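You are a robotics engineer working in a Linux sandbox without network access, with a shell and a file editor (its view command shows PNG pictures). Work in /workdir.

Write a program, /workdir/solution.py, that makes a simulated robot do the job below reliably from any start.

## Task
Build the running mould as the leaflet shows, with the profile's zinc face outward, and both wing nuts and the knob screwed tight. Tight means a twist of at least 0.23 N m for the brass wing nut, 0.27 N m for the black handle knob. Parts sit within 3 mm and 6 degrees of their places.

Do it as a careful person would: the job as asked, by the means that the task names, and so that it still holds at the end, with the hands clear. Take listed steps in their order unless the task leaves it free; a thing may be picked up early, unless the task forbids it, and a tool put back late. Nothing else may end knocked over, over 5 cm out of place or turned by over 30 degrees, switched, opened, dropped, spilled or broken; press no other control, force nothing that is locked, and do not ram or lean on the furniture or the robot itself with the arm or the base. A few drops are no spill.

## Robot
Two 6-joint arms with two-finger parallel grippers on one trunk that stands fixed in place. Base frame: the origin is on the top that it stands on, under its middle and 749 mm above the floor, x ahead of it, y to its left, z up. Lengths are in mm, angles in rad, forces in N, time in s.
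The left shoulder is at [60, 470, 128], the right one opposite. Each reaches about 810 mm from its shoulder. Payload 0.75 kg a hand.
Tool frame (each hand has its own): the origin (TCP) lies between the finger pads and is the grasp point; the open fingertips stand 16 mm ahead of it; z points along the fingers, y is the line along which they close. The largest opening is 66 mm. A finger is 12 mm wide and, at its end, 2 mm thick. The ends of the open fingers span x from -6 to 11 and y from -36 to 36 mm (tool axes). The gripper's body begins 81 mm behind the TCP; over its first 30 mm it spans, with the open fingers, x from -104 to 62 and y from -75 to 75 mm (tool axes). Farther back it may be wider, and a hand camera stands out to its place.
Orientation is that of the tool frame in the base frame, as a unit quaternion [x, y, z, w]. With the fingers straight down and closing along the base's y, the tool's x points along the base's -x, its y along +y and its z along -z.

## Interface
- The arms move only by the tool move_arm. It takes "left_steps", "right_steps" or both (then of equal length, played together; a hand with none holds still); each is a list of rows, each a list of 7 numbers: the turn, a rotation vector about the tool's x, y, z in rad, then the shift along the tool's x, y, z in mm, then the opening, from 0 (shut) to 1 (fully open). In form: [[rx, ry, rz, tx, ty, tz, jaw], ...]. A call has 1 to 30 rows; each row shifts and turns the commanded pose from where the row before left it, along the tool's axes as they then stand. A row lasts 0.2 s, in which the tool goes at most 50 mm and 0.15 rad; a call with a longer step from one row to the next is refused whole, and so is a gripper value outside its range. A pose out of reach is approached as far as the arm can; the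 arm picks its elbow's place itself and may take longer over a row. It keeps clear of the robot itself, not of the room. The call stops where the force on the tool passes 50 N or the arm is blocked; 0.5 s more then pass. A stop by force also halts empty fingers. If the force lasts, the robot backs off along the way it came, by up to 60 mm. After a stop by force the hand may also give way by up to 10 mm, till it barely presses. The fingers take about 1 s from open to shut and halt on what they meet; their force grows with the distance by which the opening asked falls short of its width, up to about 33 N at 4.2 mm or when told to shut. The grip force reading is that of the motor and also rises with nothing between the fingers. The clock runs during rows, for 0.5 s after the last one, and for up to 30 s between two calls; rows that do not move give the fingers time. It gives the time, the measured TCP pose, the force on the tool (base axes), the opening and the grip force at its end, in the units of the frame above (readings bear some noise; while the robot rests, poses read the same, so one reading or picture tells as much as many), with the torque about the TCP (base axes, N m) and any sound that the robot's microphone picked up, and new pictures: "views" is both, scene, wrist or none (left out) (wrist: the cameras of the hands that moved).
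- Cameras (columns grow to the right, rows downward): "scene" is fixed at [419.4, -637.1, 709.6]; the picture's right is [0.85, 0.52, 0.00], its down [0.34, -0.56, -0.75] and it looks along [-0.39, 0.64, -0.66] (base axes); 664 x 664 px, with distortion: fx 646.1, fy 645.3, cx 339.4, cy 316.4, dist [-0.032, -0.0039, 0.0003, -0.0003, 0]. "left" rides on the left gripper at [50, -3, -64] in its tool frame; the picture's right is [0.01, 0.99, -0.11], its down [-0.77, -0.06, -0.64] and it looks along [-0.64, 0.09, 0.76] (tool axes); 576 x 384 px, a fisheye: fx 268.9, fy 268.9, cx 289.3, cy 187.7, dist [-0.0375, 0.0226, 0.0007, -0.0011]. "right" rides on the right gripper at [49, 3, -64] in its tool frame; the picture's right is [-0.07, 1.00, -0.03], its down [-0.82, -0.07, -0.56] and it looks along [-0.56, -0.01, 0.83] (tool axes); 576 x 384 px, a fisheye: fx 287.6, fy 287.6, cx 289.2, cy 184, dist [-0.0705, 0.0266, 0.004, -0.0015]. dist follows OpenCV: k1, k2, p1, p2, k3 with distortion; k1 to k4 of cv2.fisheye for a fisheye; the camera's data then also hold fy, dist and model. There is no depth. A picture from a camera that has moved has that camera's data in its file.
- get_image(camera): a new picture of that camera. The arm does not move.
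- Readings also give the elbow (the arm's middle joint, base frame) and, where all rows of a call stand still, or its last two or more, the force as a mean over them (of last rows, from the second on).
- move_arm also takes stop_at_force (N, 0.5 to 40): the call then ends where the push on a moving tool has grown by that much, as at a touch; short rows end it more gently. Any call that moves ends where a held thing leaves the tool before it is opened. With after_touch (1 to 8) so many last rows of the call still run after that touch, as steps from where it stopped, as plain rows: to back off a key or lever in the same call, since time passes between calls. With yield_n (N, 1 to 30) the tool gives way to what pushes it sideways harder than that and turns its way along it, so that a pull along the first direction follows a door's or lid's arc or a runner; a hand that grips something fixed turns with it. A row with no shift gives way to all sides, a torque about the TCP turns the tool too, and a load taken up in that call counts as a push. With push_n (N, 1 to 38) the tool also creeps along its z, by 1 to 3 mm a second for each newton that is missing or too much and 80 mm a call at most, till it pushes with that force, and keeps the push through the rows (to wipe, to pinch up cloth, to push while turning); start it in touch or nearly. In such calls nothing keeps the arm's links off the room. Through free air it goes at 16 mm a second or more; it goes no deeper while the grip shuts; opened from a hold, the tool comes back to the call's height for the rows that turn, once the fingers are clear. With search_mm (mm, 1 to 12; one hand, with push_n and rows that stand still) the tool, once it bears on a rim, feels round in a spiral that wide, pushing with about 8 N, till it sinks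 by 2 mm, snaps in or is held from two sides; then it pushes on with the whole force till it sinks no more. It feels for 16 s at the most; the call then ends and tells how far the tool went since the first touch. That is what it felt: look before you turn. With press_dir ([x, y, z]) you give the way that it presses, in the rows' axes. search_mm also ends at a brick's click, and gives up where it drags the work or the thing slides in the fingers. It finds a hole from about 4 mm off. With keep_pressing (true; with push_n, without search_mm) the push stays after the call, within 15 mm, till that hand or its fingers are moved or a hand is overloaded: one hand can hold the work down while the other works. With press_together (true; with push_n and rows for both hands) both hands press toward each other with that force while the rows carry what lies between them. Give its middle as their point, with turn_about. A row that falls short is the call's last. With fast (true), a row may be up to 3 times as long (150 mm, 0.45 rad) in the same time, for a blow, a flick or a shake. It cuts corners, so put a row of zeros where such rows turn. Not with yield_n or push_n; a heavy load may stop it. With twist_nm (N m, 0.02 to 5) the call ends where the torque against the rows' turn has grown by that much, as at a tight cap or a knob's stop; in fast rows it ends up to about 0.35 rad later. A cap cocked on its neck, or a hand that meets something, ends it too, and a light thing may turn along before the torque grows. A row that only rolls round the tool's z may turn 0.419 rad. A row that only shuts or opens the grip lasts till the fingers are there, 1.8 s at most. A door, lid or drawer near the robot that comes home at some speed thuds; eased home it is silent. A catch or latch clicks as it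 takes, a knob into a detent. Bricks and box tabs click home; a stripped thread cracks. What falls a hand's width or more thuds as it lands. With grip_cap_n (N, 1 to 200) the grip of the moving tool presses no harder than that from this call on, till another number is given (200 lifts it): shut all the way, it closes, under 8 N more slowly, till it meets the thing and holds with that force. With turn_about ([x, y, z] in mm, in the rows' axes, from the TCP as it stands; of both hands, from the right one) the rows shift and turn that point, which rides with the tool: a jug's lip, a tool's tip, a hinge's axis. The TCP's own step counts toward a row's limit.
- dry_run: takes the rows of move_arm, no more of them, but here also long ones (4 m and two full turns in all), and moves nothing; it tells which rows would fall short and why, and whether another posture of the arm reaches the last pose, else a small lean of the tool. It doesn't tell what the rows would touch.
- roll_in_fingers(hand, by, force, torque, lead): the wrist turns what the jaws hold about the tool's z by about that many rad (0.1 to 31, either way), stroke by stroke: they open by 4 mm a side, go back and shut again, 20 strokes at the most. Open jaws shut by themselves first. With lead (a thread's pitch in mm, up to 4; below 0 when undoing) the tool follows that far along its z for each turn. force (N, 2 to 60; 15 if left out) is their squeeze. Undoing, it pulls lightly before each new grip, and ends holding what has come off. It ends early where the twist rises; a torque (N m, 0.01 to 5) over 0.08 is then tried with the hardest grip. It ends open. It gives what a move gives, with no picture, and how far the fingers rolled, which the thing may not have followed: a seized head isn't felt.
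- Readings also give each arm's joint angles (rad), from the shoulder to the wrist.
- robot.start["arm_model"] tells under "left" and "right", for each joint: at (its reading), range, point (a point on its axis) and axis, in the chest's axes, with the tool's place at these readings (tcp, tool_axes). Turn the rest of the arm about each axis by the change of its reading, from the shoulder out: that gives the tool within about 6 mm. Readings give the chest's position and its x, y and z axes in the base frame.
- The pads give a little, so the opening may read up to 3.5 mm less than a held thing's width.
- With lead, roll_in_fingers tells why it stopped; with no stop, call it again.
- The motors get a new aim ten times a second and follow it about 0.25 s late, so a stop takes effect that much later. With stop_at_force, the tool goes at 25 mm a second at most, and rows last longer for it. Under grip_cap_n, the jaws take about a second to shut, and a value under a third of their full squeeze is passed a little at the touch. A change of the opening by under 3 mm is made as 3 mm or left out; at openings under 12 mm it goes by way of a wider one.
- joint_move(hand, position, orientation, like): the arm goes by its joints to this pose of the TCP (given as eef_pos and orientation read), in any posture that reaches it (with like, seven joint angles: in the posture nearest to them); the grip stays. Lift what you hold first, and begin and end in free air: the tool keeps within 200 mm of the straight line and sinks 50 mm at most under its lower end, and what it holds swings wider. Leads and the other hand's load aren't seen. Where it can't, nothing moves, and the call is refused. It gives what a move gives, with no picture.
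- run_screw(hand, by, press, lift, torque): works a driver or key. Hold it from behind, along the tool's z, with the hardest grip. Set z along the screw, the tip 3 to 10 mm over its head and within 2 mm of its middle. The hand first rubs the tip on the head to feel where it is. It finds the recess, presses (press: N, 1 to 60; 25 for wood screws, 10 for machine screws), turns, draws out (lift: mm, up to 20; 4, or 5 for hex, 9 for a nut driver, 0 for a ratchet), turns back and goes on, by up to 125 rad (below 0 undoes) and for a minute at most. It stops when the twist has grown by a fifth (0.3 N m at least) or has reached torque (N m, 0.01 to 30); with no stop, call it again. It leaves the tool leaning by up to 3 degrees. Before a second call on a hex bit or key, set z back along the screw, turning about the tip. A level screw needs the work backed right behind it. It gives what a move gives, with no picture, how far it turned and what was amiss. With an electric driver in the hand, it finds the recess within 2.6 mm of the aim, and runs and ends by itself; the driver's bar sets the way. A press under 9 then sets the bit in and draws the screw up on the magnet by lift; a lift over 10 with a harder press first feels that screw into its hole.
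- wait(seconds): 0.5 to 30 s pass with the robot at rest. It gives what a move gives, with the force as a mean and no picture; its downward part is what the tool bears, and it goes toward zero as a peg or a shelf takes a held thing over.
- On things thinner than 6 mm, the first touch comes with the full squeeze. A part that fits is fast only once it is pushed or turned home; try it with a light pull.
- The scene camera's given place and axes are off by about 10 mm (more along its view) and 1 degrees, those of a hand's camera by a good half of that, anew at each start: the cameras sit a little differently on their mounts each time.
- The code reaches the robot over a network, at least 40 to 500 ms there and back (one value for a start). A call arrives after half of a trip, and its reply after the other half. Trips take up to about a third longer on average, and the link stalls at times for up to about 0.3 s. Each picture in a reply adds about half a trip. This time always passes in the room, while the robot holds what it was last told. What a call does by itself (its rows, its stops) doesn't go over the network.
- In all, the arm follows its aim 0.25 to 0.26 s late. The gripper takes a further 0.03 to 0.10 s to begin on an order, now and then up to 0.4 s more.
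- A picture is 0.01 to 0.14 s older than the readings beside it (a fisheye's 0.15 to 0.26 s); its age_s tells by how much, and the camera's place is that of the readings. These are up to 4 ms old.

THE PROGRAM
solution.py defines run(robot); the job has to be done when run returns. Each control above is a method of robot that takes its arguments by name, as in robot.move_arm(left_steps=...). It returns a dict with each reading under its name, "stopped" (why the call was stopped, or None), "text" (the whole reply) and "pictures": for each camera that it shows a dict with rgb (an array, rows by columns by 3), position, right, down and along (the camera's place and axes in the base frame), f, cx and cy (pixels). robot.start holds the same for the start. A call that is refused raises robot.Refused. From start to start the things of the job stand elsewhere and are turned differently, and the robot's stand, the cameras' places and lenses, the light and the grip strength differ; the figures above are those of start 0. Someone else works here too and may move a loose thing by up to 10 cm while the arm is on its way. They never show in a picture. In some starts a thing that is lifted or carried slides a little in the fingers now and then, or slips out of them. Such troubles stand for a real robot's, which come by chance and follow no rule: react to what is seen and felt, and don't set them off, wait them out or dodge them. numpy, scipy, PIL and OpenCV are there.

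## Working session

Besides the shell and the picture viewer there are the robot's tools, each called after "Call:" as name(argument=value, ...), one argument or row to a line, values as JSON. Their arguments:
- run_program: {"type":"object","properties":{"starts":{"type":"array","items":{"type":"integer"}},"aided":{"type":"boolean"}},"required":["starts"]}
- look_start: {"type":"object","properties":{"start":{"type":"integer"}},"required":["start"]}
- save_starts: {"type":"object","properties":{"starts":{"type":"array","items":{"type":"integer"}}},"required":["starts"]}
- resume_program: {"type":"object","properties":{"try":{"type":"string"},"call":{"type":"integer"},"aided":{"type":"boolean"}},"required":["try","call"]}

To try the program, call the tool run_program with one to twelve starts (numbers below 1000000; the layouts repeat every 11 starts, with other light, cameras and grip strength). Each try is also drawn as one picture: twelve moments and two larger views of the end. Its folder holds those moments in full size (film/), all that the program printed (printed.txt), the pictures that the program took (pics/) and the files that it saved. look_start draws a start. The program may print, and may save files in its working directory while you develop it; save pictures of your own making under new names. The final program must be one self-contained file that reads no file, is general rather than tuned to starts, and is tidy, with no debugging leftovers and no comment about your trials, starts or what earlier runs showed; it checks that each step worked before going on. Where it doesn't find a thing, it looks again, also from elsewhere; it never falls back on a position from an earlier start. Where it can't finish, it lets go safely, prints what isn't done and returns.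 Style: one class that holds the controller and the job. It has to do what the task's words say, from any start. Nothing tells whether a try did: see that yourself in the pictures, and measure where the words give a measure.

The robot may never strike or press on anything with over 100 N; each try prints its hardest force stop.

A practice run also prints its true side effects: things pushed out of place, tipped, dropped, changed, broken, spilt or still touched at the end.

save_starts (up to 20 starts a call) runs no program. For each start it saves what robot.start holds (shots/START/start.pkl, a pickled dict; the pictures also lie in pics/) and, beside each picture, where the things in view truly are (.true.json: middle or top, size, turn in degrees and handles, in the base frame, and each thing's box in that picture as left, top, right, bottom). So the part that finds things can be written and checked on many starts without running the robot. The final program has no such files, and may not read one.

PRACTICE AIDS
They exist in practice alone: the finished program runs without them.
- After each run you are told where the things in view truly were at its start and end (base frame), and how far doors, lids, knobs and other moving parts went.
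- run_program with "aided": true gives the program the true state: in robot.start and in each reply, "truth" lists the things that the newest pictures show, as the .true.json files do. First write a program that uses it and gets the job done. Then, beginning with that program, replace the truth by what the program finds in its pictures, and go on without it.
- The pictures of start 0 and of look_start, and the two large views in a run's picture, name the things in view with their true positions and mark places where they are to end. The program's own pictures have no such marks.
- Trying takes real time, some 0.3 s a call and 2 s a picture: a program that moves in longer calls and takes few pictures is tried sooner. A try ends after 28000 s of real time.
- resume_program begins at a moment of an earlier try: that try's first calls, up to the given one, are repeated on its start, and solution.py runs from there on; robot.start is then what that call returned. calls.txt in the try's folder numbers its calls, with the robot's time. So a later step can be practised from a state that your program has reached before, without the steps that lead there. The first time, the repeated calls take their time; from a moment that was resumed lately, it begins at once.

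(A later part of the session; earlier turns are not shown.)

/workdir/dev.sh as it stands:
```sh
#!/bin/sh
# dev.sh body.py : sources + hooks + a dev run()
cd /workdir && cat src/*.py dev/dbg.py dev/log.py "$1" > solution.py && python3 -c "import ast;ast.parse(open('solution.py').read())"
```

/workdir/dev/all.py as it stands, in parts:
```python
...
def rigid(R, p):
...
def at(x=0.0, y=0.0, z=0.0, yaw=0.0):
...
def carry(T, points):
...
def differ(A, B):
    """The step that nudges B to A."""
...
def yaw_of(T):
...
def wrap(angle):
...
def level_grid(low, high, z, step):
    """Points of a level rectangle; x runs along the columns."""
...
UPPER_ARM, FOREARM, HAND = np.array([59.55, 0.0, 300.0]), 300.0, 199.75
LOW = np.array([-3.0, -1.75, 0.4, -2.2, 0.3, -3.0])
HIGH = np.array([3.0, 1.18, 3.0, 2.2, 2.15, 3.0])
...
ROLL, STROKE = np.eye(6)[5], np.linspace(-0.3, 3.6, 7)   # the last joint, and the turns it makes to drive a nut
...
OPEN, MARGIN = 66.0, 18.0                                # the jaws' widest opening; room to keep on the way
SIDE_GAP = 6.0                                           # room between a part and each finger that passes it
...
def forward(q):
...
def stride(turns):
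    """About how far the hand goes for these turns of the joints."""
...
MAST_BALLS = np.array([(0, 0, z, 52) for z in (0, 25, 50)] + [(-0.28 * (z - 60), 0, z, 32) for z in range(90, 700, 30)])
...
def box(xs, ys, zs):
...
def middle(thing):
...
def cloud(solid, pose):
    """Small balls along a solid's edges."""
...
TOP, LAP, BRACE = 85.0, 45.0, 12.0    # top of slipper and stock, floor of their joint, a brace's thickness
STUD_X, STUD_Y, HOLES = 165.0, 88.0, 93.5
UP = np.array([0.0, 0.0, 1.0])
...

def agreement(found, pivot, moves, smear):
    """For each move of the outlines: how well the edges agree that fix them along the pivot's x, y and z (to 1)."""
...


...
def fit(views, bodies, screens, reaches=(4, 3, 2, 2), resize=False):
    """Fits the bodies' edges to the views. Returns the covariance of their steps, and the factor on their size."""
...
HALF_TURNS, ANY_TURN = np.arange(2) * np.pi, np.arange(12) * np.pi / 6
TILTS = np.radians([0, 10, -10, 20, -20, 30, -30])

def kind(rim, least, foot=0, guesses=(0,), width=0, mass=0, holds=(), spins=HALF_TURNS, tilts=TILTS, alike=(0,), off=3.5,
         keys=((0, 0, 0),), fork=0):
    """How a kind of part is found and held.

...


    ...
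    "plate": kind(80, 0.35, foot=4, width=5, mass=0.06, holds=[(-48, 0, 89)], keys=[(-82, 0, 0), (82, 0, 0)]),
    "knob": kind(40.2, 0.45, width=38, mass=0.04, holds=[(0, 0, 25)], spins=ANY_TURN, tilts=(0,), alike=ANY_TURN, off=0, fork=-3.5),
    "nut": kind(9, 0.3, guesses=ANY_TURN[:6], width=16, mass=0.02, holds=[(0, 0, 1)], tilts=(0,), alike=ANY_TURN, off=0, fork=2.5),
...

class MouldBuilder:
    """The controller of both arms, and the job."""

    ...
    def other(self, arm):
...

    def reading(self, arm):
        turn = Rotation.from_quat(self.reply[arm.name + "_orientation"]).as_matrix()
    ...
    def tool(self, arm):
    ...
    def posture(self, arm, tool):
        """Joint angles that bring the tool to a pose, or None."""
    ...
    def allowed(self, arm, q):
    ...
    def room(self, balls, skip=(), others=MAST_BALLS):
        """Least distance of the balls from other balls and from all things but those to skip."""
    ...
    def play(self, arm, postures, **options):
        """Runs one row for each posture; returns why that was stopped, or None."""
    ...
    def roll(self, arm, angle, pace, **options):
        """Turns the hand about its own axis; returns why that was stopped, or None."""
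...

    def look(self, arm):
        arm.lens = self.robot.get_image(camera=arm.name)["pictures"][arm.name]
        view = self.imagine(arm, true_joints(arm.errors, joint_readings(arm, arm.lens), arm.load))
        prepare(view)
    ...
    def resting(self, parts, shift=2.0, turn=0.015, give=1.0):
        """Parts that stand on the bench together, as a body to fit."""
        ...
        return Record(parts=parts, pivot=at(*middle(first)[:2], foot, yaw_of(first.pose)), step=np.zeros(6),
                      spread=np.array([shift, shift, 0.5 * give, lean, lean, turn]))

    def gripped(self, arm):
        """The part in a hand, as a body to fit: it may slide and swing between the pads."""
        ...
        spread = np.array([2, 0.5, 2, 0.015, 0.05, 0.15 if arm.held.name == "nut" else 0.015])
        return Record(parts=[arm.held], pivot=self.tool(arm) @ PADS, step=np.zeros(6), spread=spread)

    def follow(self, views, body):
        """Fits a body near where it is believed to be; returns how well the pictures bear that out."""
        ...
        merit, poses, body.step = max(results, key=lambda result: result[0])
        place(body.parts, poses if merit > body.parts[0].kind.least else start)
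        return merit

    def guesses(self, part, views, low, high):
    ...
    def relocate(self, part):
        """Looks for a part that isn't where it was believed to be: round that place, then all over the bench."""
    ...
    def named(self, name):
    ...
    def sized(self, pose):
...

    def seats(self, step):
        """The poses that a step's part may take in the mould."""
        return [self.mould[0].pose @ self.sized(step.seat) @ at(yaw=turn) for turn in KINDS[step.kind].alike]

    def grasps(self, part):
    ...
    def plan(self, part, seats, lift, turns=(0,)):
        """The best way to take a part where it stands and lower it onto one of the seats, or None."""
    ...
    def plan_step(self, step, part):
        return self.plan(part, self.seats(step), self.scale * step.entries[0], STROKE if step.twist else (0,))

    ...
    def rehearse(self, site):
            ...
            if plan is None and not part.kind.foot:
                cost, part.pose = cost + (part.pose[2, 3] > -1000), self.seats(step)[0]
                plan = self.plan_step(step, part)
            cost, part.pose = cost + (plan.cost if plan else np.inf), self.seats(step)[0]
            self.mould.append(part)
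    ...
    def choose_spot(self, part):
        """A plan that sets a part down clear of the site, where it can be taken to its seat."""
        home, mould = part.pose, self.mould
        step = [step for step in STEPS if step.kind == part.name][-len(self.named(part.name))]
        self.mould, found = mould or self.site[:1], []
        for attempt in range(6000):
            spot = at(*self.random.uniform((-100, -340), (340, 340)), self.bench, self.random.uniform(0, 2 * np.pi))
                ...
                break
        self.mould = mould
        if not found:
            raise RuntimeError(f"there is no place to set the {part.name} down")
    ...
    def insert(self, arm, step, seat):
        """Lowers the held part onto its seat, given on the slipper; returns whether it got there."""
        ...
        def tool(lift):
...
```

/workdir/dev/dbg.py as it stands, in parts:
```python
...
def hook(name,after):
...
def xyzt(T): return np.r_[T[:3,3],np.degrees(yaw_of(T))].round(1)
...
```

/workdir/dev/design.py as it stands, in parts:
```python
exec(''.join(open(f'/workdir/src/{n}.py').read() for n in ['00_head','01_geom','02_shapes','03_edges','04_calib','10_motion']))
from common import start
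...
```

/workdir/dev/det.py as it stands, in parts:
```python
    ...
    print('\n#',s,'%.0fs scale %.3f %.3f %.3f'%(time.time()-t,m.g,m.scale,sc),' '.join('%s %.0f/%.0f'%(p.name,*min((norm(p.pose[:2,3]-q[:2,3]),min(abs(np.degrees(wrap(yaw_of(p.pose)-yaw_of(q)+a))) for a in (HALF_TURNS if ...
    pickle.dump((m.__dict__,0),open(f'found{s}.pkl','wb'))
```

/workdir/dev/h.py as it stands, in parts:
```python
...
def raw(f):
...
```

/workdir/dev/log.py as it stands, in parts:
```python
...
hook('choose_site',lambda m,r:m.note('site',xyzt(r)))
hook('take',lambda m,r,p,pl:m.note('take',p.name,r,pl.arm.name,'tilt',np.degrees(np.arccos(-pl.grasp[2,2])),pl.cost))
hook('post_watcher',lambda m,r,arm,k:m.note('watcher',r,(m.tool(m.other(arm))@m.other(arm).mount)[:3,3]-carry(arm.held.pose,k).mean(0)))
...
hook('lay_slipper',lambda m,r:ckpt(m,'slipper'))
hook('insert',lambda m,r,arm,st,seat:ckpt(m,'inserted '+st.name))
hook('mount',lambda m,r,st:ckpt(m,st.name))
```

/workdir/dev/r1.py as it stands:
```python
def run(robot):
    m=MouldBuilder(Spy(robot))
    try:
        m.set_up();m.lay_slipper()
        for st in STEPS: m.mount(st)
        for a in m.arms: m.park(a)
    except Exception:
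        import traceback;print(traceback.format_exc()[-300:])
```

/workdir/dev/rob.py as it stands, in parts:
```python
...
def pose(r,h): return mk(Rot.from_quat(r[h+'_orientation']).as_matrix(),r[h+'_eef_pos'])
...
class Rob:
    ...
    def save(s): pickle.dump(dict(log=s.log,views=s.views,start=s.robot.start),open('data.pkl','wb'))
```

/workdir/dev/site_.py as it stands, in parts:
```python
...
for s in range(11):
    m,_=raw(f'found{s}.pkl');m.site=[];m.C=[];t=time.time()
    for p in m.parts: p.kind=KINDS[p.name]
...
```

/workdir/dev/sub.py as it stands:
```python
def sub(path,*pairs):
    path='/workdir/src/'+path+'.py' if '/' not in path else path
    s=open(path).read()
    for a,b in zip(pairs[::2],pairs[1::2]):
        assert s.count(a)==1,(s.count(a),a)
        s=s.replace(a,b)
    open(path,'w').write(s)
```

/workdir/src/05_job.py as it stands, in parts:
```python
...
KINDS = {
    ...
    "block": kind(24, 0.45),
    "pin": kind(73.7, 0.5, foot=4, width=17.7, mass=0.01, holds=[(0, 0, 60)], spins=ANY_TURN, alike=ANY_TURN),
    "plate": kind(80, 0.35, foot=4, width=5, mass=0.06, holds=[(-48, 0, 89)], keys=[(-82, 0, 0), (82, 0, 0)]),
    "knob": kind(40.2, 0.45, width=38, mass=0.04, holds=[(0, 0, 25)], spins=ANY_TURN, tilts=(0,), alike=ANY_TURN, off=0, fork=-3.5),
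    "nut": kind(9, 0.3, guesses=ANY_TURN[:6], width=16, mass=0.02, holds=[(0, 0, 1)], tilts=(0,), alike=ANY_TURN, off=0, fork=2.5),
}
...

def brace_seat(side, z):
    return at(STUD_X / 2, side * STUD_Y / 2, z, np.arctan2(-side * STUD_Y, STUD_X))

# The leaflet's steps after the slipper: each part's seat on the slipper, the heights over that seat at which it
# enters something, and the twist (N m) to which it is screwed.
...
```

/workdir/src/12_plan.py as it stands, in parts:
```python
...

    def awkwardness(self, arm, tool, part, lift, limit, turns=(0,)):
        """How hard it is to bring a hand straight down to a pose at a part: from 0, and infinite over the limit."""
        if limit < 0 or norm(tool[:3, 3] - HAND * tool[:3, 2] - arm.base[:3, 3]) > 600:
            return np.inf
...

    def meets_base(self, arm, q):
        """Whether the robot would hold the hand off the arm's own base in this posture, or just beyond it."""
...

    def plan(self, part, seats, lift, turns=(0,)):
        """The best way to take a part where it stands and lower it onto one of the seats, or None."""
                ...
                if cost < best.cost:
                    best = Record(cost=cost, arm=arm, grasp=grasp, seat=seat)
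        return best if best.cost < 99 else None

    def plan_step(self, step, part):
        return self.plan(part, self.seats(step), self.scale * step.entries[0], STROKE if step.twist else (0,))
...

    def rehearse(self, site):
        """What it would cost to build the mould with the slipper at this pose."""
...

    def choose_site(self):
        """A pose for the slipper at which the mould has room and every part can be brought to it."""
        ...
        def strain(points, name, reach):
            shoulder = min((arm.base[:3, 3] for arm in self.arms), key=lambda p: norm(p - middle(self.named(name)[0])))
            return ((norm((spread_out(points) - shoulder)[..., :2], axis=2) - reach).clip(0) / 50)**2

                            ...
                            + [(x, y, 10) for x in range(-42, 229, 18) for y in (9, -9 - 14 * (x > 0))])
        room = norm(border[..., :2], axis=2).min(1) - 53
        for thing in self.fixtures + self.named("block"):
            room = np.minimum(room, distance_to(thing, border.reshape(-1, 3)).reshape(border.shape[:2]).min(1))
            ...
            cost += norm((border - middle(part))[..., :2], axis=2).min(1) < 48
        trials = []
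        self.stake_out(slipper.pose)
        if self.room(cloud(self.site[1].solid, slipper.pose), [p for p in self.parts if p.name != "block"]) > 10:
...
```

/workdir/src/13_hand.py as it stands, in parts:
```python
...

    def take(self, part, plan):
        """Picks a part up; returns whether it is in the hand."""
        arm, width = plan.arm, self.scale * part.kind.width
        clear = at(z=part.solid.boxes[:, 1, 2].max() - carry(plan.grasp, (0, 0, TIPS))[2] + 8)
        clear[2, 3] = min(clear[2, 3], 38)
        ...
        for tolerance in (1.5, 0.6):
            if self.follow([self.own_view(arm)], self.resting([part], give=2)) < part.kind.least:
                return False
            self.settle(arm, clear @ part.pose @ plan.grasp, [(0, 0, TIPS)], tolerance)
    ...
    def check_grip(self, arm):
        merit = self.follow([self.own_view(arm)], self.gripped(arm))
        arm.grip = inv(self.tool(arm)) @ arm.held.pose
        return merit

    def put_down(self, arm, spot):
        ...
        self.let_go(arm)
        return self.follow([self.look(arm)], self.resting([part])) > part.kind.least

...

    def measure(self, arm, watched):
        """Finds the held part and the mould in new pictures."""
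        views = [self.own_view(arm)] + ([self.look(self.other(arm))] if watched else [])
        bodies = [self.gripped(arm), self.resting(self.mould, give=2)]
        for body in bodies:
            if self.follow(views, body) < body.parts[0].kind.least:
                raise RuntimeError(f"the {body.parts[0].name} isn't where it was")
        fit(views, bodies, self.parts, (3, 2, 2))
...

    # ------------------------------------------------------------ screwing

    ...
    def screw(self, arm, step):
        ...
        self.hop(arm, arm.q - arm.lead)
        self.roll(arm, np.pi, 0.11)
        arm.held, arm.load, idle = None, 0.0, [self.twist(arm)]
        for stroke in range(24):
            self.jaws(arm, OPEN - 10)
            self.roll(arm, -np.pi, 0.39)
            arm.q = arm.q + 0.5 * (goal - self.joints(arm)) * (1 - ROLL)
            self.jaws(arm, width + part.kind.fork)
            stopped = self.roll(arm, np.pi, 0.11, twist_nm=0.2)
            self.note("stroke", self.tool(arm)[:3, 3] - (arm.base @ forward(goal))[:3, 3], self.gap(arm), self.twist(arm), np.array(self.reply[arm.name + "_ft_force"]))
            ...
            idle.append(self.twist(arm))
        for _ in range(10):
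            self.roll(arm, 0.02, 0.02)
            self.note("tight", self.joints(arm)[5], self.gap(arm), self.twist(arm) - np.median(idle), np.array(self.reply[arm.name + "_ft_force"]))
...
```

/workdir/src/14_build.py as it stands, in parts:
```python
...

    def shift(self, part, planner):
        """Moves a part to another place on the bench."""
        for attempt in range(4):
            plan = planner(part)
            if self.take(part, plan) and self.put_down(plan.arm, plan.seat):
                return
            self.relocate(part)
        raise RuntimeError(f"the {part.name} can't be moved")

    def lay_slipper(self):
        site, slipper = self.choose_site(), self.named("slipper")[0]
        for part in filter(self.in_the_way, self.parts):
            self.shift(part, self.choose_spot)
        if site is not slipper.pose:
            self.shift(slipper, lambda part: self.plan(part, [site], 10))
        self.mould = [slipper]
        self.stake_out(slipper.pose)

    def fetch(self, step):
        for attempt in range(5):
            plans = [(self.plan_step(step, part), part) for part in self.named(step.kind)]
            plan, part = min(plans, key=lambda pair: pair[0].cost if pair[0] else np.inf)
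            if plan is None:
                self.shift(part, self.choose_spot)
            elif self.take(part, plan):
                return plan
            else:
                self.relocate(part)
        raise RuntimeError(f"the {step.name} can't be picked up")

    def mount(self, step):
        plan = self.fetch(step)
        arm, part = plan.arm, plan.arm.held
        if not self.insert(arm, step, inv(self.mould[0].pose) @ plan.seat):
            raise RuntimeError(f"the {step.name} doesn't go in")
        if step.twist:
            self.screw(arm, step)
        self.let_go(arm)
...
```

```bash
cd /workdir/dev; cat > t.py <<'E'
from sub import sub
import re
s=open('/workdir/src/05_job.py').read()
a=s.index("# The leaflet's steps after");b=s.index("class MouldBuilder")
s=s[:a]+'''def stage(name, kind, seat, hosts, entries, aside=0.0, twist=0.0):
    """One of the leaflet's steps after the slipper.

    seat: the part's pose in the mould; hosts: what carries its two ends (0 the slipper, 1 the stock); entries: the
    heights over the seat at which it enters something; aside: how far toward a chamfer it is aimed; twist: in N m."""
    return Record(**locals())


STEPS = [stage("stock", "stock", at(), (0, 0), (TOP, TOP - LAP)),
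         stage("pin", "pin", at(z=TOP - 58), (1, 1), (58,)),
         stage("profile plate", "plate", at(119.7, -12, 5), (1, 1), (80,), aside=-1),
         stage("low brace", "brace", brace_seat(-1, TOP), (0, 1), (36, 23)),
         stage("high brace", "brace", brace_seat(1, TOP + BRACE), (0, 1), (24,)),
         stage("low wing nut", "nut", at(0, -STUD_Y, TOP + BRACE), (0, 0), (11,), twist=0.35),
         stage("high wing nut", "nut", at(0, STUD_Y, TOP + 2 * BRACE), (0, 0), (11,), twist=0.35),
         stage("knob", "knob", at(STUD_X, 0, TOP + 2 * BRACE), (1, 1), (12,), twist=0.4)]


'''+s[b:]
open('/workdir/src/05_job.py','w').write(s)
sub('12_plan','''    def seats(self, step):
        """The poses that a step's part may take in the mould."""
        return [self.mould[0].pose @ self.sized(step.seat) @ at(yaw=turn) for turn in KINDS[step.kind].alike]
''','''    def seat(self, step):
        """Where a step's part belongs, as the slipper and the stock now stand."""
        hosts = self.mould + self.site[len(self.mould):]
        a, b = (carry(hosts[host].pose @ self.sized(step.seat), (self.scale * x, 0, 0))
                for host, x in zip(step.hosts, (-HOLES, HOLES)))
        return at(*(a + b) / 2, np.arctan2(b[1] - a[1], b[0] - a[0]))
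''','''        return self.plan(part, self.seats(step), self''','''        seats = [self.seat(step) @ at(yaw=turn) for turn in part.kind.alike]
        return self.plan(part, seats, self''','''cost + (part.pose[2, 3] > -1000), self.seats(step)[0]''','''cost + (part.pose[2, 3] > -1000), self.seat(step)''',
'''np.inf), self.seats(step)[0]''','''np.inf), self.seat(step)''',
'''        home, mould = part.pose, self.mould
''','''        home, found = part.pose, []
''','''        self.mould, found = mould or self.site[:1], []
''','','''        self.mould = mould
''','')
sub('11_sight','''    def look(self, arm):
''','''    def look(self, arm):
        self.reply = self.robot.wait(seconds=0.5)
''')
E
python3 t.py; sed -i 's/m.site=\[\];m.C=\[\]/m.site=[];m.C=[];m.held_off={};m.meets_base=lambda arm,q:norm(forward(q)[:2,3])<185/' site_.py; time python3 site_.py
```

```text
0 4s 38 3.7 [185.  -75.   -9.1  70. ] ['nut'] stock:l0.0/0 pin:r0.1/0 plate:l0.0/0 brace:r0.2/0 brace:r0.3/0 there is no place to set the nut down

1 8s 44 3.5 [ 230.    15.    -5.2 -150. ] ['nut'] stock:l0.0/0 pin:l0.0/0 plate:l0.0/0 brace:r0.2/0 brace:r1.1/30 nut:l0.1/0 *nut:r0.8/0 knob:l0.3/0 
2 3s 29 2.6 [200.   45.   -2.3 -80. ] [] stock:r0.0/0 pin:l0.0/0 plate:r0.1/0 brace:l0.2/0 brace:l0.1/0 nut:r0.1/0 there is no place to set the nut down

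3 12s 78 3.5 [200.   60.   -2.3 -90. ] ['nut'] stock:l0.1/0 pin:l0.0/0 plate:l0.0/0 brace:r0.2/0 brace:r0.0/0 nut:l0.1/0 nut:l0.1/0 there is no place to set the knob down

4 5s 30 4.4 [170.   30.   -2.1 -30. ] [] stock:r0.0/0 pin:r0.0/0 plate:r0.0/0 brace:l0.2/0 there is no place to set the brace down

5 3s 28 2.6 [ 215.    45.    -3.9 -140. ] [] stock:l0.0/0 pin:l0.0/0 plate:l0.0/0 brace:r0.2/0 brace:r0.2/0 nut:l0.1/0 there is no place to set the nut down

6 14s 60 4.4 [ 185.    15.    -4.8 -130. ] ['nut'] stock:l0.2/0 pin:l0.1/0 plate:l0.1/0 brace:r0.2/0 there is no place to set the brace down

7 19s 121 5.0 [200.  -60.   -5.3 140. ] [] stock:l0.0/0 pin:l0.3/10 plate:l0.3/10 brace:r0.2/0 there is no place to set the brace down

8 24s 106 5.0 [185.  -45.   -4.7 140. ] [] stock:l0.0/0 pin:l0.1/0 plate:l0.0/0 brace:r0.2/0 there is no place to set the brace down

9 4s 40 3.6 [ 200.    15.    -0.9 -130. ] [] stock:l0.2/0 pin:l0.0/0 plate:l0.1/0 brace:r0.2/0 brace:r0.3/0 nut:l0.1/0 nut:l0.8/0 there is no place to set the knob down

10 11s 109 2.5 [185.   60.   -0.7 -80. ] [] stock:r0.1/0 pin:l0.1/0 plate:r0.1/0 brace:l0.2/0 brace:l0.0/0 nut:r0.1/0 nut:l0.3/0 there is no place to set the knob down
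Traceback (most recent call last):
  File "/workdir/dev/t.py", line 4, in <module>
    a=s.index("# The leaflet's steps after");b=s.index("class MouldBuilder")
                                               ~~~~~~~^^^^^^^^^^^^^^^^^^^^^^
ValueError: substring not found

real	5m17.235s
user	5m13.766s
sys	0m1.077s
```

View /workdir/dev/a.png

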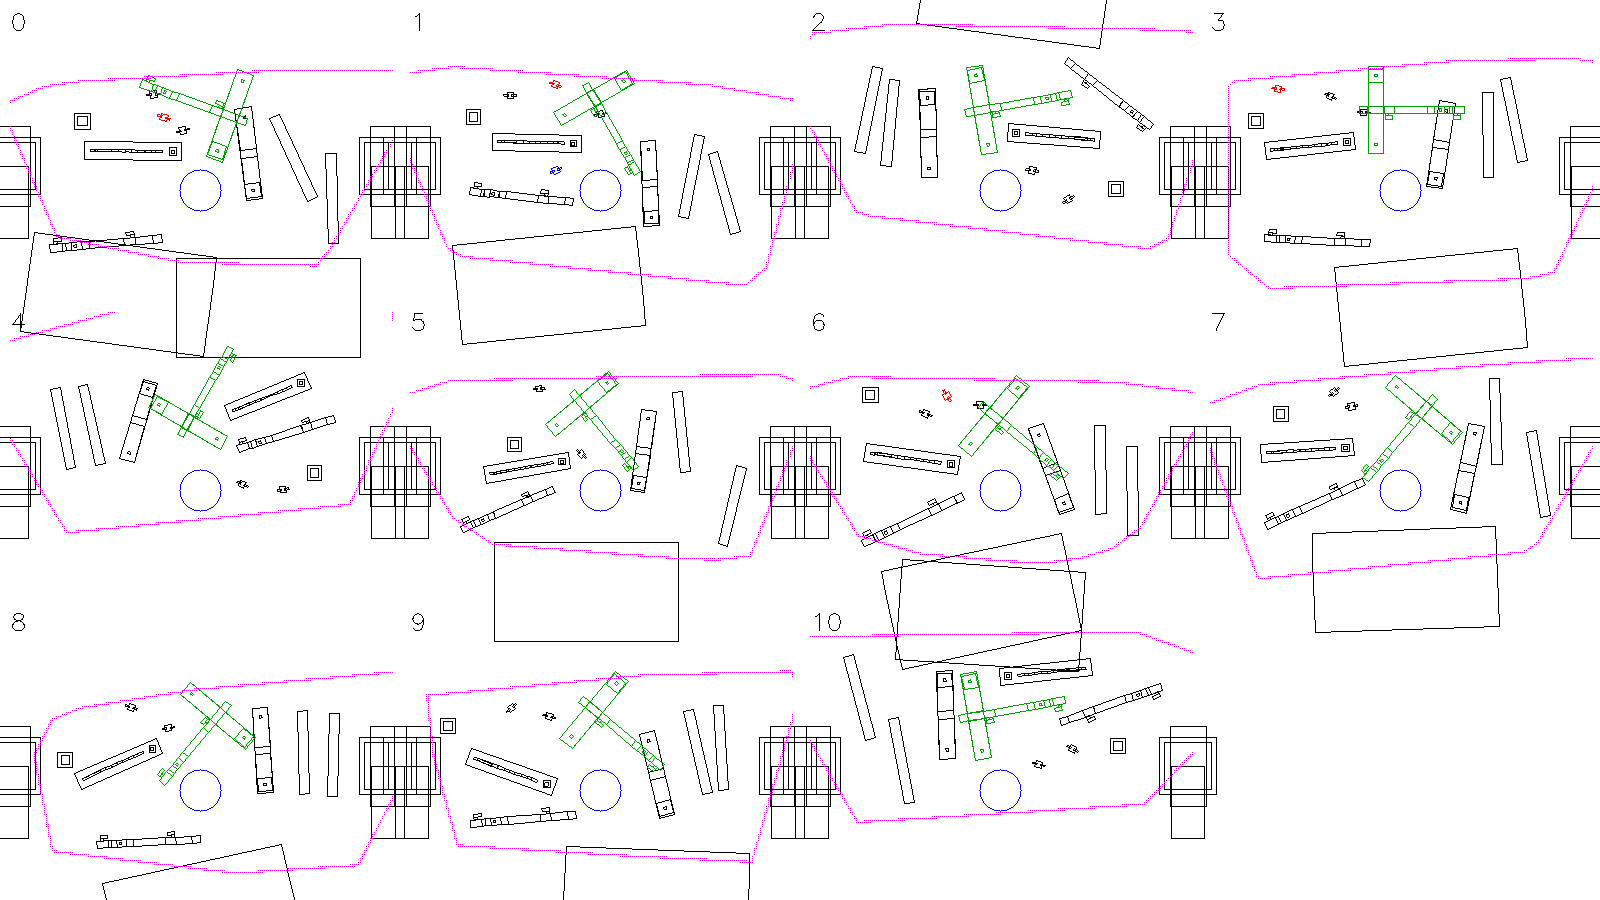

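```bash
cd /workdir/dev; sed -i 's/;b=s.index("class MouldBuilder")/;b=len(s)/' t.py; python3 t.py; python3 - <<'E'
from sub import sub
s=open('/workdir/src/05_job.py').read().rstrip('\n')+'\n';open('/workdir/src/05_job.py','w').write(s)
sub('05_job','spins=ANY_TURN, tilts=(0,), alike','spins=ANY_TURN, alike','holds=[(0, 0, 1)], tilts=(0,), ','holds=[(0, 0, 1)], ')
s=open('/workdir/src/12_plan.py').read()
a=s.index('    def plan(self');b=s.index('    def plan_step')
s=s[:a]+'''    def plan(self, part, seats, lift=10, turns=(0,)):
        """The best way to take a part where it stands and lower it onto one of the seats, or None."""
        best = Record(cost=99)
        for (grasp, mark), arm in product(sorted(self.grasps(part), key=lambda pair: pair[1]), self.arms):
            wrist = carry(grasp, (0, 0, -HAND))
            near = [seat for seat in seats if norm(carry(seat, wrist + lift * UP) - arm.base[:3, 3]) < REACH]
            if near and (len(turns) == 1 or grasp[2, 2] < -0.999):
                mark += self.awkwardness(arm, part.pose @ grasp, part, 60, best.cost - mark - 0.1)
                for seat in near if mark < best.cost else ():
                    cost = mark + self.awkwardness(arm, seat @ grasp, part, lift + 20, best.cost - mark - 0.1, turns)
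                    if cost < best.cost:
                        best = Record(cost=cost, part=part, arm=arm, grasp=grasp, seat=seat)
        return best if best.cost < 99 else None

'''+s[b:]
a=s.index('    def rehearse');b=s.index('    def choose_site')
s=s[:a]+'''    def plan_fetch(self, step):
        """The plan that brings a step's part to its seat; else one that brings it within the other hand's reach."""
        parts = self.named(step.kind)
        return (cheapest(self.plan_step(step, part) for part in parts)
                or cheapest(self.plan_aside(part, step) for part in parts if not part.kind.foot))

    def plan_aside(self, part, step=None):
        """A plan that sets a part down clear of the site, and where it can be taken to a step's seat; or None."""
        home, spots, fitting = part.pose, [], []
        shoulder = self.nearest(middle(part)).base[:2, 3]
        for x, y, yaw in self.random.uniform((-120, -340, 0), (340, 340, 2 * np.pi), (700, 3)):
            part.pose, far = at(x, y, self.bench, yaw), norm((x, y) - shoulder)
            balls = cloud(part.solid, part.pose)
            if far < 680 and self.on_bench(balls).min() > 15 and abs(balls[:, 1]).max() < 355 and not self.in_the_way(part):
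                spots.append((min(45, self.room(balls, [part])) - max(0, far - 560) / 8, part.pose))
        for room, part.pose in sorted(spots, key=lambda spot: -spot[0]):
            if room > 5 and len(fitting) < 12 and (not step or (onward := self.plan_step(step, part)) and onward.cost < 2.5):
                fitting.append(part.pose)
        part.pose = home
        return self.plan(part, fitting)

    def rehearsal(self, site):
        """The plans, one by one, that build the mould with the slipper at this pose."""
        slipper = self.named("slipper")[0]
        yield from map(self.plan_aside, filter(self.in_the_way, self.parts))
        if site is not slipper.pose:
            yield self.plan(slipper, [site])
        self.mould = [slipper]
        for step in STEPS:
            yield (plan := self.plan_fetch(step))
            if not plan.final:
                yield (plan := self.plan_step(step, plan.part))
            self.mould.append(plan.part)

    def rehearse(self, site, limit):
        """What it would cost to build the mould at a site; infinite over the limit."""
        poses, cost = [part.pose for part in self.parts], 0
        self.stake_out(site)
        for plan in self.rehearsal(site):
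            cost += plan.cost + (not plan.final) * (1 + (plan.part.name != "nut")) if plan else np.inf
            if cost >= limit:
                break
            plan.part.pose = plan.seat
        place(self.parts, poses)
        self.mould = []
        return cost if cost < limit else np.inf

'''+s[b:]
a=s.index('        trials = []\n        self.stake_out(slipper.pose)')
s=s[:a]+'''        order = np.argsort(cost + tight + self.random.uniform(0, 0.7, len(cost)))
        trials, best = [(tight[k], sites[k]) for k in order[:400] if tight[k] < np.inf], (np.inf, None)
        self.stake_out(slipper.pose)
        if self.room(cloud(self.site[1].solid, slipper.pose), [p for p in self.parts if p.name != "block"]) > 20:
            trials.insert(0, (0, slipper.pose))
        for rank, (mark, site) in enumerate(trials):
            if rank < 100 or best[0] > 7:
                best = min(best, (mark + self.rehearse(site, best[0] - mark), site), key=lambda trial: trial[0])
        if best[1] is None:
            raise RuntimeError("there is no room to build the mould")
        self.stake_out(best[1])
        return best[1]
'''
open('/workdir/src/12_plan.py','w').write(s)
sub('12_plan','arm.base[:3, 3]) > 600:','arm.base[:3, 3]) > REACH:','grasp=grasp, seat=seat)','grasp=grasp, seat=seat, final=lift > 0)','lift=10, turns','lift=0, turns',
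'''            shoulder = min((arm.base[:3, 3] for arm in self.arms), key=lambda p: norm(p - middle(self.named(name)[0])))
''','''            shoulder = self.nearest(middle(self.named(name)[0])).base[:3, 3]
''','.min(1) - 53\n','.min(1) - 63\n')
sub('01_geom','''LOW = np''','''REACH = 600.0                                            # from the shoulder to the wrist
LOW = np''')
sub('05_job','''def brace_seat''','''def cheapest(plans):
    return min(filter(None, plans), key=lambda plan: plan.cost, default=None)


def brace_seat''')
sub('10_motion','''    def reading(self''','''    def nearest(self, point):
        return min(self.arms, key=lambda arm: norm(arm.base[:3, 3] - point))

    def reading(self''')
E
cat > site_.py <<'E'
from h import *
W=np.full((3*230,4*340,3),255,np.uint8)
hook('rehearse',lambda m,r,s,l:m.C.append(r))
for s in map(int,sys.argv[1:]):
    m,_=raw(f'found{s}.pkl');m.site=[];m.C=[];m.held_off={};m.meets_base=lambda arm,q:norm(forward(q)[:2,3])<170;t=time.time()
    for p in m.parts: p.kind=KINDS[p.name]
    try: S=m.choose_site()
    except RuntimeError as e: print(s,e);continue
    way=[p for p in m.parts if m.in_the_way(p)];print(s,'%.0fs'%(time.time()-t),len(m.C),'%.1f'%min(m.C),np.argmin(m.C),xyzt(S),end=' ')
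    o=np.array([170+340*(s%4),150+230*(s//4)]);px=lambda p:(o-.4*np.array(p)[...,1::-1]).astype(np.int32)
    def dr(t,c):
        for b in t.solid.boxes: cv2.polylines(W,[cv2.convexHull(px(carry(t.pose,box(*b.T))))],True,c)
    for t in m.parts: dr(t,(0,0,0))
    for t in m.site: dr(t,(0,160,0))
    g=level_grid((-250,-400),(450,400),0,5).reshape(-1,3);g=px(g[abs(m.on_bench(g))<3]).clip(0,(1359,689));W[g[:,1],g[:,0]]=(255,0,255);cv2.circle(W,px([0,0,0]),21,(0,0,255));cv2.putText(W,str(s),o+[-160,-125],0,.8,(0,0,0))
    for pl in m.rehearsal(S):
        if not pl: print('NONE',end='');break
        print('%s%s:%s%.1f/%d'%('' if pl.final else '*',pl.part.name,pl.arm.name[0],pl.cost,round(np.degrees(np.arccos(-pl.grasp[2,2])))),end=' ');pl.part.pose=pl.seat
        if not pl.final: dr(pl.part,(255,0,0))
    print(flush=True)
Image.fromarray(W).save('a%s.png'%sys.argv[1])
E
(python3 site_.py 0 1 2 3 4 5 > o1.txt 2>&1 & python3 site_.py 6 7 8 9 10 > o2.txt 2>&1; wait); cat o1.txt o2.txt
```

```text
Still running in the background as job /tmp/bash_jobs.1000/ecfc5f658b05 (pid 4030).
```

```bash
cd /workdir/dev; cat o1.txt o2.txt; kill -- -$(cat /tmp/bash_jobs.1000/ecfc5f658b05/pid)
```

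```text
0 165s 100 5.5 39 [185.  -30.   -9.1  90. ] *nut:l0.5/10 *nut:l0.0/0 *slipper:r0.0/0 stock:l0.0/0 pin:l0.0/0 plate:l0.2/0 brace:r0.2/0 brace:r0.3/0 nut:l0.2/0 nut:l0.1/0 knob:l0.0/0 
1 35s 100 3.4 4 [185.  -60.   -5.2  60. ] *nut:r0.0/0 *slipper:r0.0/0 stock:l0.0/0 pin:r0.1/0 plate:l0.0/0 brace:r0.2/0 brace:r0.0/0 nut:r0.1/0 nut:l0.1/0 knob:l0.0/0 
2 100s 100 4.1 62 [185.   60.   -2.3 -70. ] *slipper:l0.0/0 stock:r0.0/0 pin:l0.0/0 plate:r0.0/0 brace:l0.2/0 brace:l0.0/0 nut:r0.1/0 *nut:r0.6/10 nut:l0.1/0 knob:r0.0/0 
6 405s 100 5.3 86 [ 200.    45.    -4.8 -140. ] *nut:l0.2/0 *slipper:r0.0/0 stock:l0.0/0 pin:l0.1/0 plate:l0.0/0 brace:r0.2/0 brace:r0.3/0 nut:l0.1/0 *nut:l0.3/10 nut:l0.1/0 knob:l0.4/0 
```

```bash
cd /workdir/dev; python3 - <<'E'
from sub import sub
sub('12_plan','def plan_fetch(self, step):','def plan_fetch(self, step, aside):','cheapest(self.plan_aside(part, step) for','cheapest(aside(part, step) for',
'''    def rehearsal(self, site):''','''    def wish_aside(self, part, step=None):
        """A quick stand-in for plan_aside, which takes a good place for granted."""
        return Record(cost=-1 * (part.pose is AWAY), part=part, seat=self.seat(step) if step else AWAY, final=False)

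    def rehearsal(self, site, aside):''','map(self.plan_aside, filter','map(aside, filter','self.plan_fetch(step))','self.plan_fetch(step, aside))',
'def rehearse(self, site, limit):','def rehearse(self, site, aside, limit):','in self.rehearsal(site):','in self.rehearsal(site, aside):',
'''        trials, best = [(tight[k], sites[k]) for k in order[:400] if tight[k] < np.inf], (np.inf, None)
''','''        trials = [Record(site=sites[k], mark=tight[k]) for k in order[:300] if tight[k] < np.inf]
''','''            trials.insert(0, (0, slipper.pose))
        for rank, (mark, site) in enumerate(trials):
            if rank < 100 or best[0] > 7:
                best = min(best, (mark + self.rehearse(site, best[0] - mark), site), key=lambda trial: trial[0])
        if best[1] is None:
            raise RuntimeError("there is no room to build the mould")
        self.stake_out(best[1])
        return best[1]
''','''            trials.insert(0, Record(site=slipper.pose, mark=0))
        for aside, leeway in ((self.wish_aside, 2), (self.plan_aside, -0.3)):
            limit = np.inf
            for trial in trials:
                trial.cost = trial.mark + self.rehearse(trial.site, aside, limit - trial.mark)
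                limit = min(limit, trial.cost + leeway)
            trials = sorted((trial for trial in trials if trial.cost < np.inf), key=lambda trial: trial.cost)[:8]
        if not trials:
            raise RuntimeError("there is no room to build the mould")
        self.stake_out(trials[0].site)
        return trials[0].site
''')
sub('05_job','''TILTS = np''','''AWAY = at(z=-1000)
TILTS = np''')
s=open('/workdir/src/12_plan.py').read()
a=s.index('    def awkwardness');b=s.index('    def meets_base')
s=s[:a]+'''    def awkwardness(self, arm, tool, part, lift, turns):
        """How hard it is to bring a hand straight down to a pose at a part, and turn it there: from 0 to infinity."""
        low, high = self.posture(arm, at(z=5) @ tool), self.posture(arm, at(z=lift) @ tool)
        if low is None or high is None or stride(low - high) > 250 + 2 * lift:
            return np.inf
        turned = [low + turn * ROLL for turn in turns]
        if not (self.allowed(arm, turned[0]) and self.allowed(arm, turned[-1])):
            return np.inf
        gap = self.scale * part.kind.width + 2 * SIDE_GAP
        room = self.room(np.vstack([self.balls(arm, q, gap)[:-4] for q in turned + [(low + high) / 2, high]]), [part],
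                         MAST_BALLS + (0, 0, 0, 12))
        if room < 0 or self.meets_base(arm, low):
            return np.inf
        return 5 * max(0, 0.9 - high[2])**2 + max(0, abs(low[5]) - 2.6) + 3 * np.exp(-room / 1.5)

'''+s[b:]
a=s.index('    def plan(self');b=s.index('    def plan_step')
s=s[:a]+'''    def plan(self, part, seats, lift=0, turns=(0,)):
        """The best way to take a part where it stands and lower it onto one of the seats, or None."""
        best, known = Record(cost=99), {}

        def rate(arm, tool, *how):
            key = (arm.name, how[0], *tool.round(2).ravel())
            if key not in known:
                known[key] = self.awkwardness(arm, tool, part, *how)
            return known[key]

        for (grasp, mark), arm in product(sorted(self.grasps(part), key=lambda pair: pair[1]), self.arms):
            wrist = carry(grasp, (0, 0, -HAND)) + lift * UP
            for seat in seats if mark < best.cost - 0.1 and (len(turns) == 1 or grasp[2, 2] < -0.999) else ():
                if norm(carry(seat, wrist) - arm.base[:3, 3]) < REACH:
                    cost = mark + rate(arm, part.pose @ grasp, 60, (0,))
                    cost += rate(arm, seat @ grasp, lift + 25, turns) if cost < best.cost - 0.1 else np.inf
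                    if cost < best.cost:
                        best = Record(cost=cost, part=part, arm=arm, grasp=grasp, seat=seat, final=lift > 0)
        return best if best.cost < 99 else None

'''+s[b:]
open('/workdir/src/12_plan.py','w').write(s)
E
sed -i 's/lambda m,r,s,l:m.C.append(r)/lambda m,r,s,a,l:m.C.append(r)/; s/m.rehearsal(S)/m.rehearsal(S,m.plan_aside)/' site_.py; export OMP_NUM_THREADS=1 OPENBLAS_NUM_THREADS=1; timeout 500 python3 -m cProfile -s cumtime site_.py 6 | head -32 | cut -c1-250
```

```text
6 43s 234 4.5 137 [170.  -90.   -4.8  70. ] *nut:r0.0/0 *slipper:r0.0/0 stock:l0.0/0 pin:l0.5/20 plate:l0.3/0 brace:r0.2/0 brace:r0.3/0 *nut:r0.5/20 nut:r0.1/0 nut:l0.1/0 knob:l0.0/0 
         34745113 function calls (34670554 primitive calls) in 46.097 seconds

   Ordered by: cumulative time

   ncalls  tottime  percall  cumtime  percall filename:lineno(function)
    402/1    0.005    0.000   46.098   46.098 {built-in method builtins.exec}
        1    0.001    0.001   46.098   46.098 site_.py:1(<module>)
     2440    0.013    0.000   44.480    0.018 all.py:1204(rehearsal)
        1    0.018    0.018   43.300   43.300 all.py:1230(choose_site)
      234    0.001    0.000   42.855    0.183 <string>:27(g)
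      234    0.014    0.000   42.854    0.183 all.py:1217(rehearse)
     1492    0.007    0.000   37.900    0.025 all.py:1179(plan_fetch)
82818/23823    0.032    0.000   37.883    0.002 {built-in method builtins.min}
     1887    0.005    0.000   37.882    0.020 all.py:723(cheapest)
     4328    0.136    0.000   36.865    0.009 all.py:1160(plan_step)
     4590    1.689    0.000   36.540    0.008 all.py:1140(plan)
   229155    0.738    0.000   28.250    0.000 all.py:1144(rate)
     3330    0.006    0.000   26.986    0.008 all.py:1182(<genexpr>)
    47896    0.655    0.000   26.954    0.001 all.py:1116(awkwardness)
       27    0.141    0.005   12.640    0.468 all.py:1185(plan_aside)
      820    0.004    0.000   10.881    0.013 all.py:1183(<genexpr>)
    29663    5.300    0.000   10.125    0.000 all.py:805(room)
    95792    0.282    0.000    7.906    0.000 all.py:791(posture)
    71175    0.151    0.000    7.491    0.000 all.py:800(balls)
    71175    1.403    0.000    7.046    0.000 all.py:174(arm_balls)
  1425181    3.523    0.000    6.296    0.000 all.py:20(rot)
    95792    2.169    0.000    4.795    0.000 all.py:135(inverse)
  1004039    4.439    0.000    4.439    0.000 {method 'reduce' of 'numpy.ufunc' objects}
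    87917    1.430    0.000    4.273    0.000 all.py:119(skeleton)
    80420    1.366    0.000    4.064    0.000 all.py:258(distance_to)
  2077393    2.864    0.000    3.990    0.000 _twodim_base_impl.py:176(eye)
```

```bash
cd /workdir/dev; python3 - <<'E'
from sub import sub
s=open('/workdir/src/13_hand.py').read()
a=s.index('    def measure(self');b=s.index('    # ------------------------------------------------------------ screwing')
s=s[:a]+'''    def measure(self, arm):
        """Finds the mould's parts, and the part in the hand, in new pictures of both hands."""
        views = [self.own_view(arm), self.look(self.other(arm))]
        held = [self.gripped(arm)] if arm.held else []
        for body in held + [self.resting(self.mould, give=2)]:
            if not self.track(views, body):
                raise RuntimeError(f"the {body.parts[0].name} isn't where it was")
        fit(views, held + [mounted(part) for part in self.mould], self.parts, (3, 2, 2))
        if arm.held:
            arm.grip = inv(self.tool(arm)) @ arm.held.pose

    def offsets(self, step, part):
        """How far a part's key points are from their places in the mould."""
        keys, pose = self.scale * np.array(part.kind.keys), inv(self.seat(step)) @ part.pose
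        return min((carry(pose @ at(yaw=turn), keys) - keys for turn in part.kind.alike), key=norm)

    def insert(self, step, plan):
        """Lowers the held part onto its seat, and looks at each entry whether it has gone in."""
        arm, part, entries = plan.arm, plan.part, self.scale * np.array(step.entries)
        keys, aim = self.scale * np.array(part.kind.keys), np.array([0, step.aside])
        turn = min(part.kind.alike, key=lambda turn: abs(wrap(yaw_of(self.seat(step)) + turn - yaw_of(plan.seat))))

        def tool(lift):
            return self.seat(step) @ at(*aim, lift, turn) @ inv(arm.grip)

        def offsets():
            self.measure(arm)
            self.note("off", self.offsets(step, part), differ(part.pose, self.seat(step) @ at(yaw=turn))[3:] * 1e3)
            return self.offsets(step, part)

        def sinks(lift, under):
            self.lower(arm, tool(lift)[2, 3], 8)
            return offsets()[:, 2].max() < under

        self.check_grip(arm)
        self.approach(arm, tool(entries[0] + 8))
        self.settle(arm, tool(entries[0] + 12), carry(arm.grip, keys), 1.5)
        self.post_watcher(arm, keys)
        for attempt in range(5):
            for _ in range(5):
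                if norm(offsets()[:, :2] - aim, axis=1).max() < 0.6:
                    break
                self.settle(arm, tool(entries[0] + 8), carry(arm.grip, keys), 0.45)
            if all(sinks(entry - 8, entry - 2.5) for entry in entries) and (step.twist or sinks(-4, 8)):
                return
            off = self.offsets(step, part)
            aim = aim - 0.6 * (off[:, :2].mean(0) - (0, step.aside)).clip(-1.5, 1.5)
            self.rise(arm, entries[0] + 12 - off[:, 2].min())
        raise RuntimeError(f"the {step.name} doesn't go in")

'''+s[b:]
open('/workdir/src/13_hand.py','w').write(s)
sub('13_hand','''    def take(self, part, plan):
        """Picks a part up; returns whether it is in the hand."""
        arm, width = plan.arm, self.scale * part.kind.width
''','''    def take(self, plan):
        """Picks a part up; returns whether it is in the hand."""
        arm, part, width = plan.arm, plan.part, self.scale * plan.part.kind.width
''','''            if self.follow([self.own_view(arm)], self.resting([part], give=2)) < part.kind.least:
''','''            views = [self.own_view(arm)]
            if part.kind.foot:
                self.track(views, self.resting(self.named("block") + self.named("pin") + self.named("plate"), give=2))
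            if not self.track(views, self.resting([part], give=2)):
''','''        merit = self.follow([self.own_view(arm)], self.gripped(arm))
        arm.grip = inv(self.tool(arm)) @ arm.held.pose
        return merit
''','''        if not (self.holding(arm) and self.track([self.own_view(arm)], self.gripped(arm))):
            raise RuntimeError("the part has slipped in the fingers")
        arm.grip = inv(self.tool(arm)) @ arm.held.pose
''','''self.follow([self.look(arm)], self.resting([part])) > part.kind.least''','''self.track([self.look(arm)], self.resting([part]))''',
'''        self.roll(arm, np.pi, 0.11)
''','''        self.roll(arm, part.kind.stroke, 0.11)
''','range(24):\n            self.jaws(arm, OPEN - 10)\n            self.roll(arm, -np.pi,','range(32):\n            self.jaws(arm, OPEN - 10)\n            self.roll(arm, -part.kind.stroke,',
'self.roll(arm, np.pi, 0.11, twist','self.roll(arm, part.kind.stroke, 0.11, twist',
'''        for _ in range(10):
            self.roll(arm, 0.02, 0.02)''','''        for _ in range(16):
            self.roll(arm, 0.012, 0.02)''')
sub('05_job','fork=0):','fork=0, stroke=np.pi):','fork=-3.5)','fork=-3.5, stroke=2.3)')
sub('03_edges','''def agreement(''','''def mounted(part):
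    """A part of the mould, as a body to fit within its play."""
    return Record(parts=[part], pivot=rigid(part.pose[:3, :3], middle(part)), step=np.zeros(6),
                  spread=np.array([0.7, 0.7, 0.7, 0.005, 0.005, 0.007]))


def agreement(''')
sub('11_sight','''        place(body.parts, poses if merit > body.parts[0].kind.least else start)
        return merit
''','''        place(body.parts, poses)
        return merit

    def track(self, views, body):
        """Follows a body, seeking ever more widely till it is well borne out; returns whether it was found."""
        start, spread, least = [part.pose for part in body.parts], body.spread, body.parts[0].kind.least
        results = [(0.75 * least, start, np.zeros(6))]
        for width in (1, 3, 3, 7, 7):
            body.spread = spread * width**body.loose
            results.append((self.follow(views, body) - 0.02 * (width - 1), [part.pose for part in body.parts], body.step))
            place(body.parts, start)
            if results[-1][0] > 1.4 * least:
                break
        _, poses, body.step = max(results, key=lambda result: result[0])
        place(body.parts, poses)
        return poses is not start
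''','''lean, lean, turn]))''','''lean, lean, turn]), loose=np.array([1, 1, 0, 0, 0, 1]))''','''step=np.zeros(6), spread=spread)''','''step=np.zeros(6), spread=spread,
                      loose=np.array([1, 0, 1, 0, 1, 0]))''')
s=open('/workdir/src/14_build.py').read()
a=s.index('    def shift(self')
s=s[:a]+'''    def shift(self, part, planner):
        """Moves a part to another place on the bench."""
        for attempt in range(4):
            plan = planner(part)
            if plan and self.take(plan) and self.put_down(plan.arm, plan.seat):
                return
            self.relocate(part)
        raise RuntimeError(f"the {part.name} can't be moved")

    def lay_slipper(self):
        site, slipper = self.choose_site(), self.named("slipper")[0]
        for part in filter(self.in_the_way, self.parts):
            self.shift(part, self.plan_aside)
        if site is not slipper.pose:
            self.shift(slipper, lambda part: self.plan(part, [site]))
        self.mould = [slipper]
        self.stake_out(slipper.pose)

    def fetch(self, step):
        for attempt in range(5):
            plan = self.plan_fetch(step, self.plan_aside)
            if plan and not (self.take(plan) and (plan.final or self.put_down(plan.arm, plan.seat))):
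                self.relocate(plan.part)
            elif plan and plan.final:
                return plan
        raise RuntimeError(f"the {step.name} can't be picked up")

    def mount(self, step):
        plan = self.fetch(step)
        self.insert(step, plan)
        if step.twist:
            self.screw(plan.arm, step)
        self.let_go(plan.arm)
        self.mould.append(plan.part)
        self.measure(plan.arm)
        self.note("seated", self.offsets(step, plan.part))
'''
open('/workdir/src/14_build.py','w').write(s)
sub('/workdir/dev/log.py',"lambda m,r,p,pl:m.note('take',p.name,","lambda m,r,pl:m.note('take',pl.part.name,","lambda m,r,arm,st,seat:","lambda m,r,st,pl:")
E
cd ..; ./dev.sh dev/r1.py; cd dev; export OMP_NUM_THREADS=1 OPENBLAS_NUM_THREADS=1; (python3 site_.py 0 1 2 3 4 5 > o1.txt 2>&1 & python3 site_.py 6 7 8 9 10 > o2.txt 2>&1; wait); cat o1.txt o2.txt; python3 -c "
from PIL import Image,ImageChops
ImageChops.darker(Image.open('a0.png'),Image.open('a6.png')).save('a.png')"
```

```text
0 26s 229 4.6 30 [ 170.  -105.    -9.1   90. ] *nut:l0.5/10 *nut:l0.0/0 *slipper:r0.0/0 stock:l0.0/0 pin:r0.1/0 plate:l0.4/0 brace:r0.2/0 brace:r0.0/0 *nut:r0.3/10 nut:r0.1/0 *nut:l0.3/10 nut:r1.0/0 knob:l0.0/0 
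1 11s 190 3.4 182 [185.  -60.   -5.2  60. ] *nut:r0.0/0 *slipper:r0.0/0 stock:l0.0/0 pin:r0.1/0 plate:l0.0/0 brace:r0.2/0 brace:r0.0/0 nut:r0.1/0 nut:l0.1/0 knob:l0.0/0 
2 25s 308 3.4 42 [200.   75.   -2.3 -70. ] *slipper:l0.0/0 stock:r0.0/0 pin:l0.0/0 plate:r0.0/0 brace:l0.2/0 brace:l0.0/0 nut:r0.1/0 *nut:r0.5/10 nut:l1.4/0 knob:r0.0/0 
3 there is no room to build the mould
4 30s 309 3.6 56 [170.   30.   -2.1 -30. ] *slipper:l0.0/0 stock:r0.0/0 pin:r0.0/0 plate:r0.0/0 brace:l0.2/0 brace:l0.3/0 nut:r0.1/0 *nut:r0.3/10 nut:l0.7/0 knob:r0.0/0 
5 there is no room to build the mould
6 32s 234 4.5 137 [170.  -90.   -4.8  70. ] *nut:r0.0/0 *slipper:r0.0/0 stock:l0.0/0 pin:l0.5/20 plate:l0.3/0 brace:r0.2/0 brace:r0.3/0 *nut:r0.5/20 nut:r0.1/0 nut:l0.1/0 knob:l0.0/0 
7 there is no room to build the mould
8 there is no room to build the mould
9 there is no room to build the mould
10 12s 309 2.3 0 [187.5 135.   -0.9 -88. ] stock:r0.2/0 pin:l0.1/0 plate:r0.5/10 brace:l0.2/0 brace:l0.0/0 nut:l0.3/0 *nut:r0.0/0 nut:l0.3/0 knob:r0.0/0 
```

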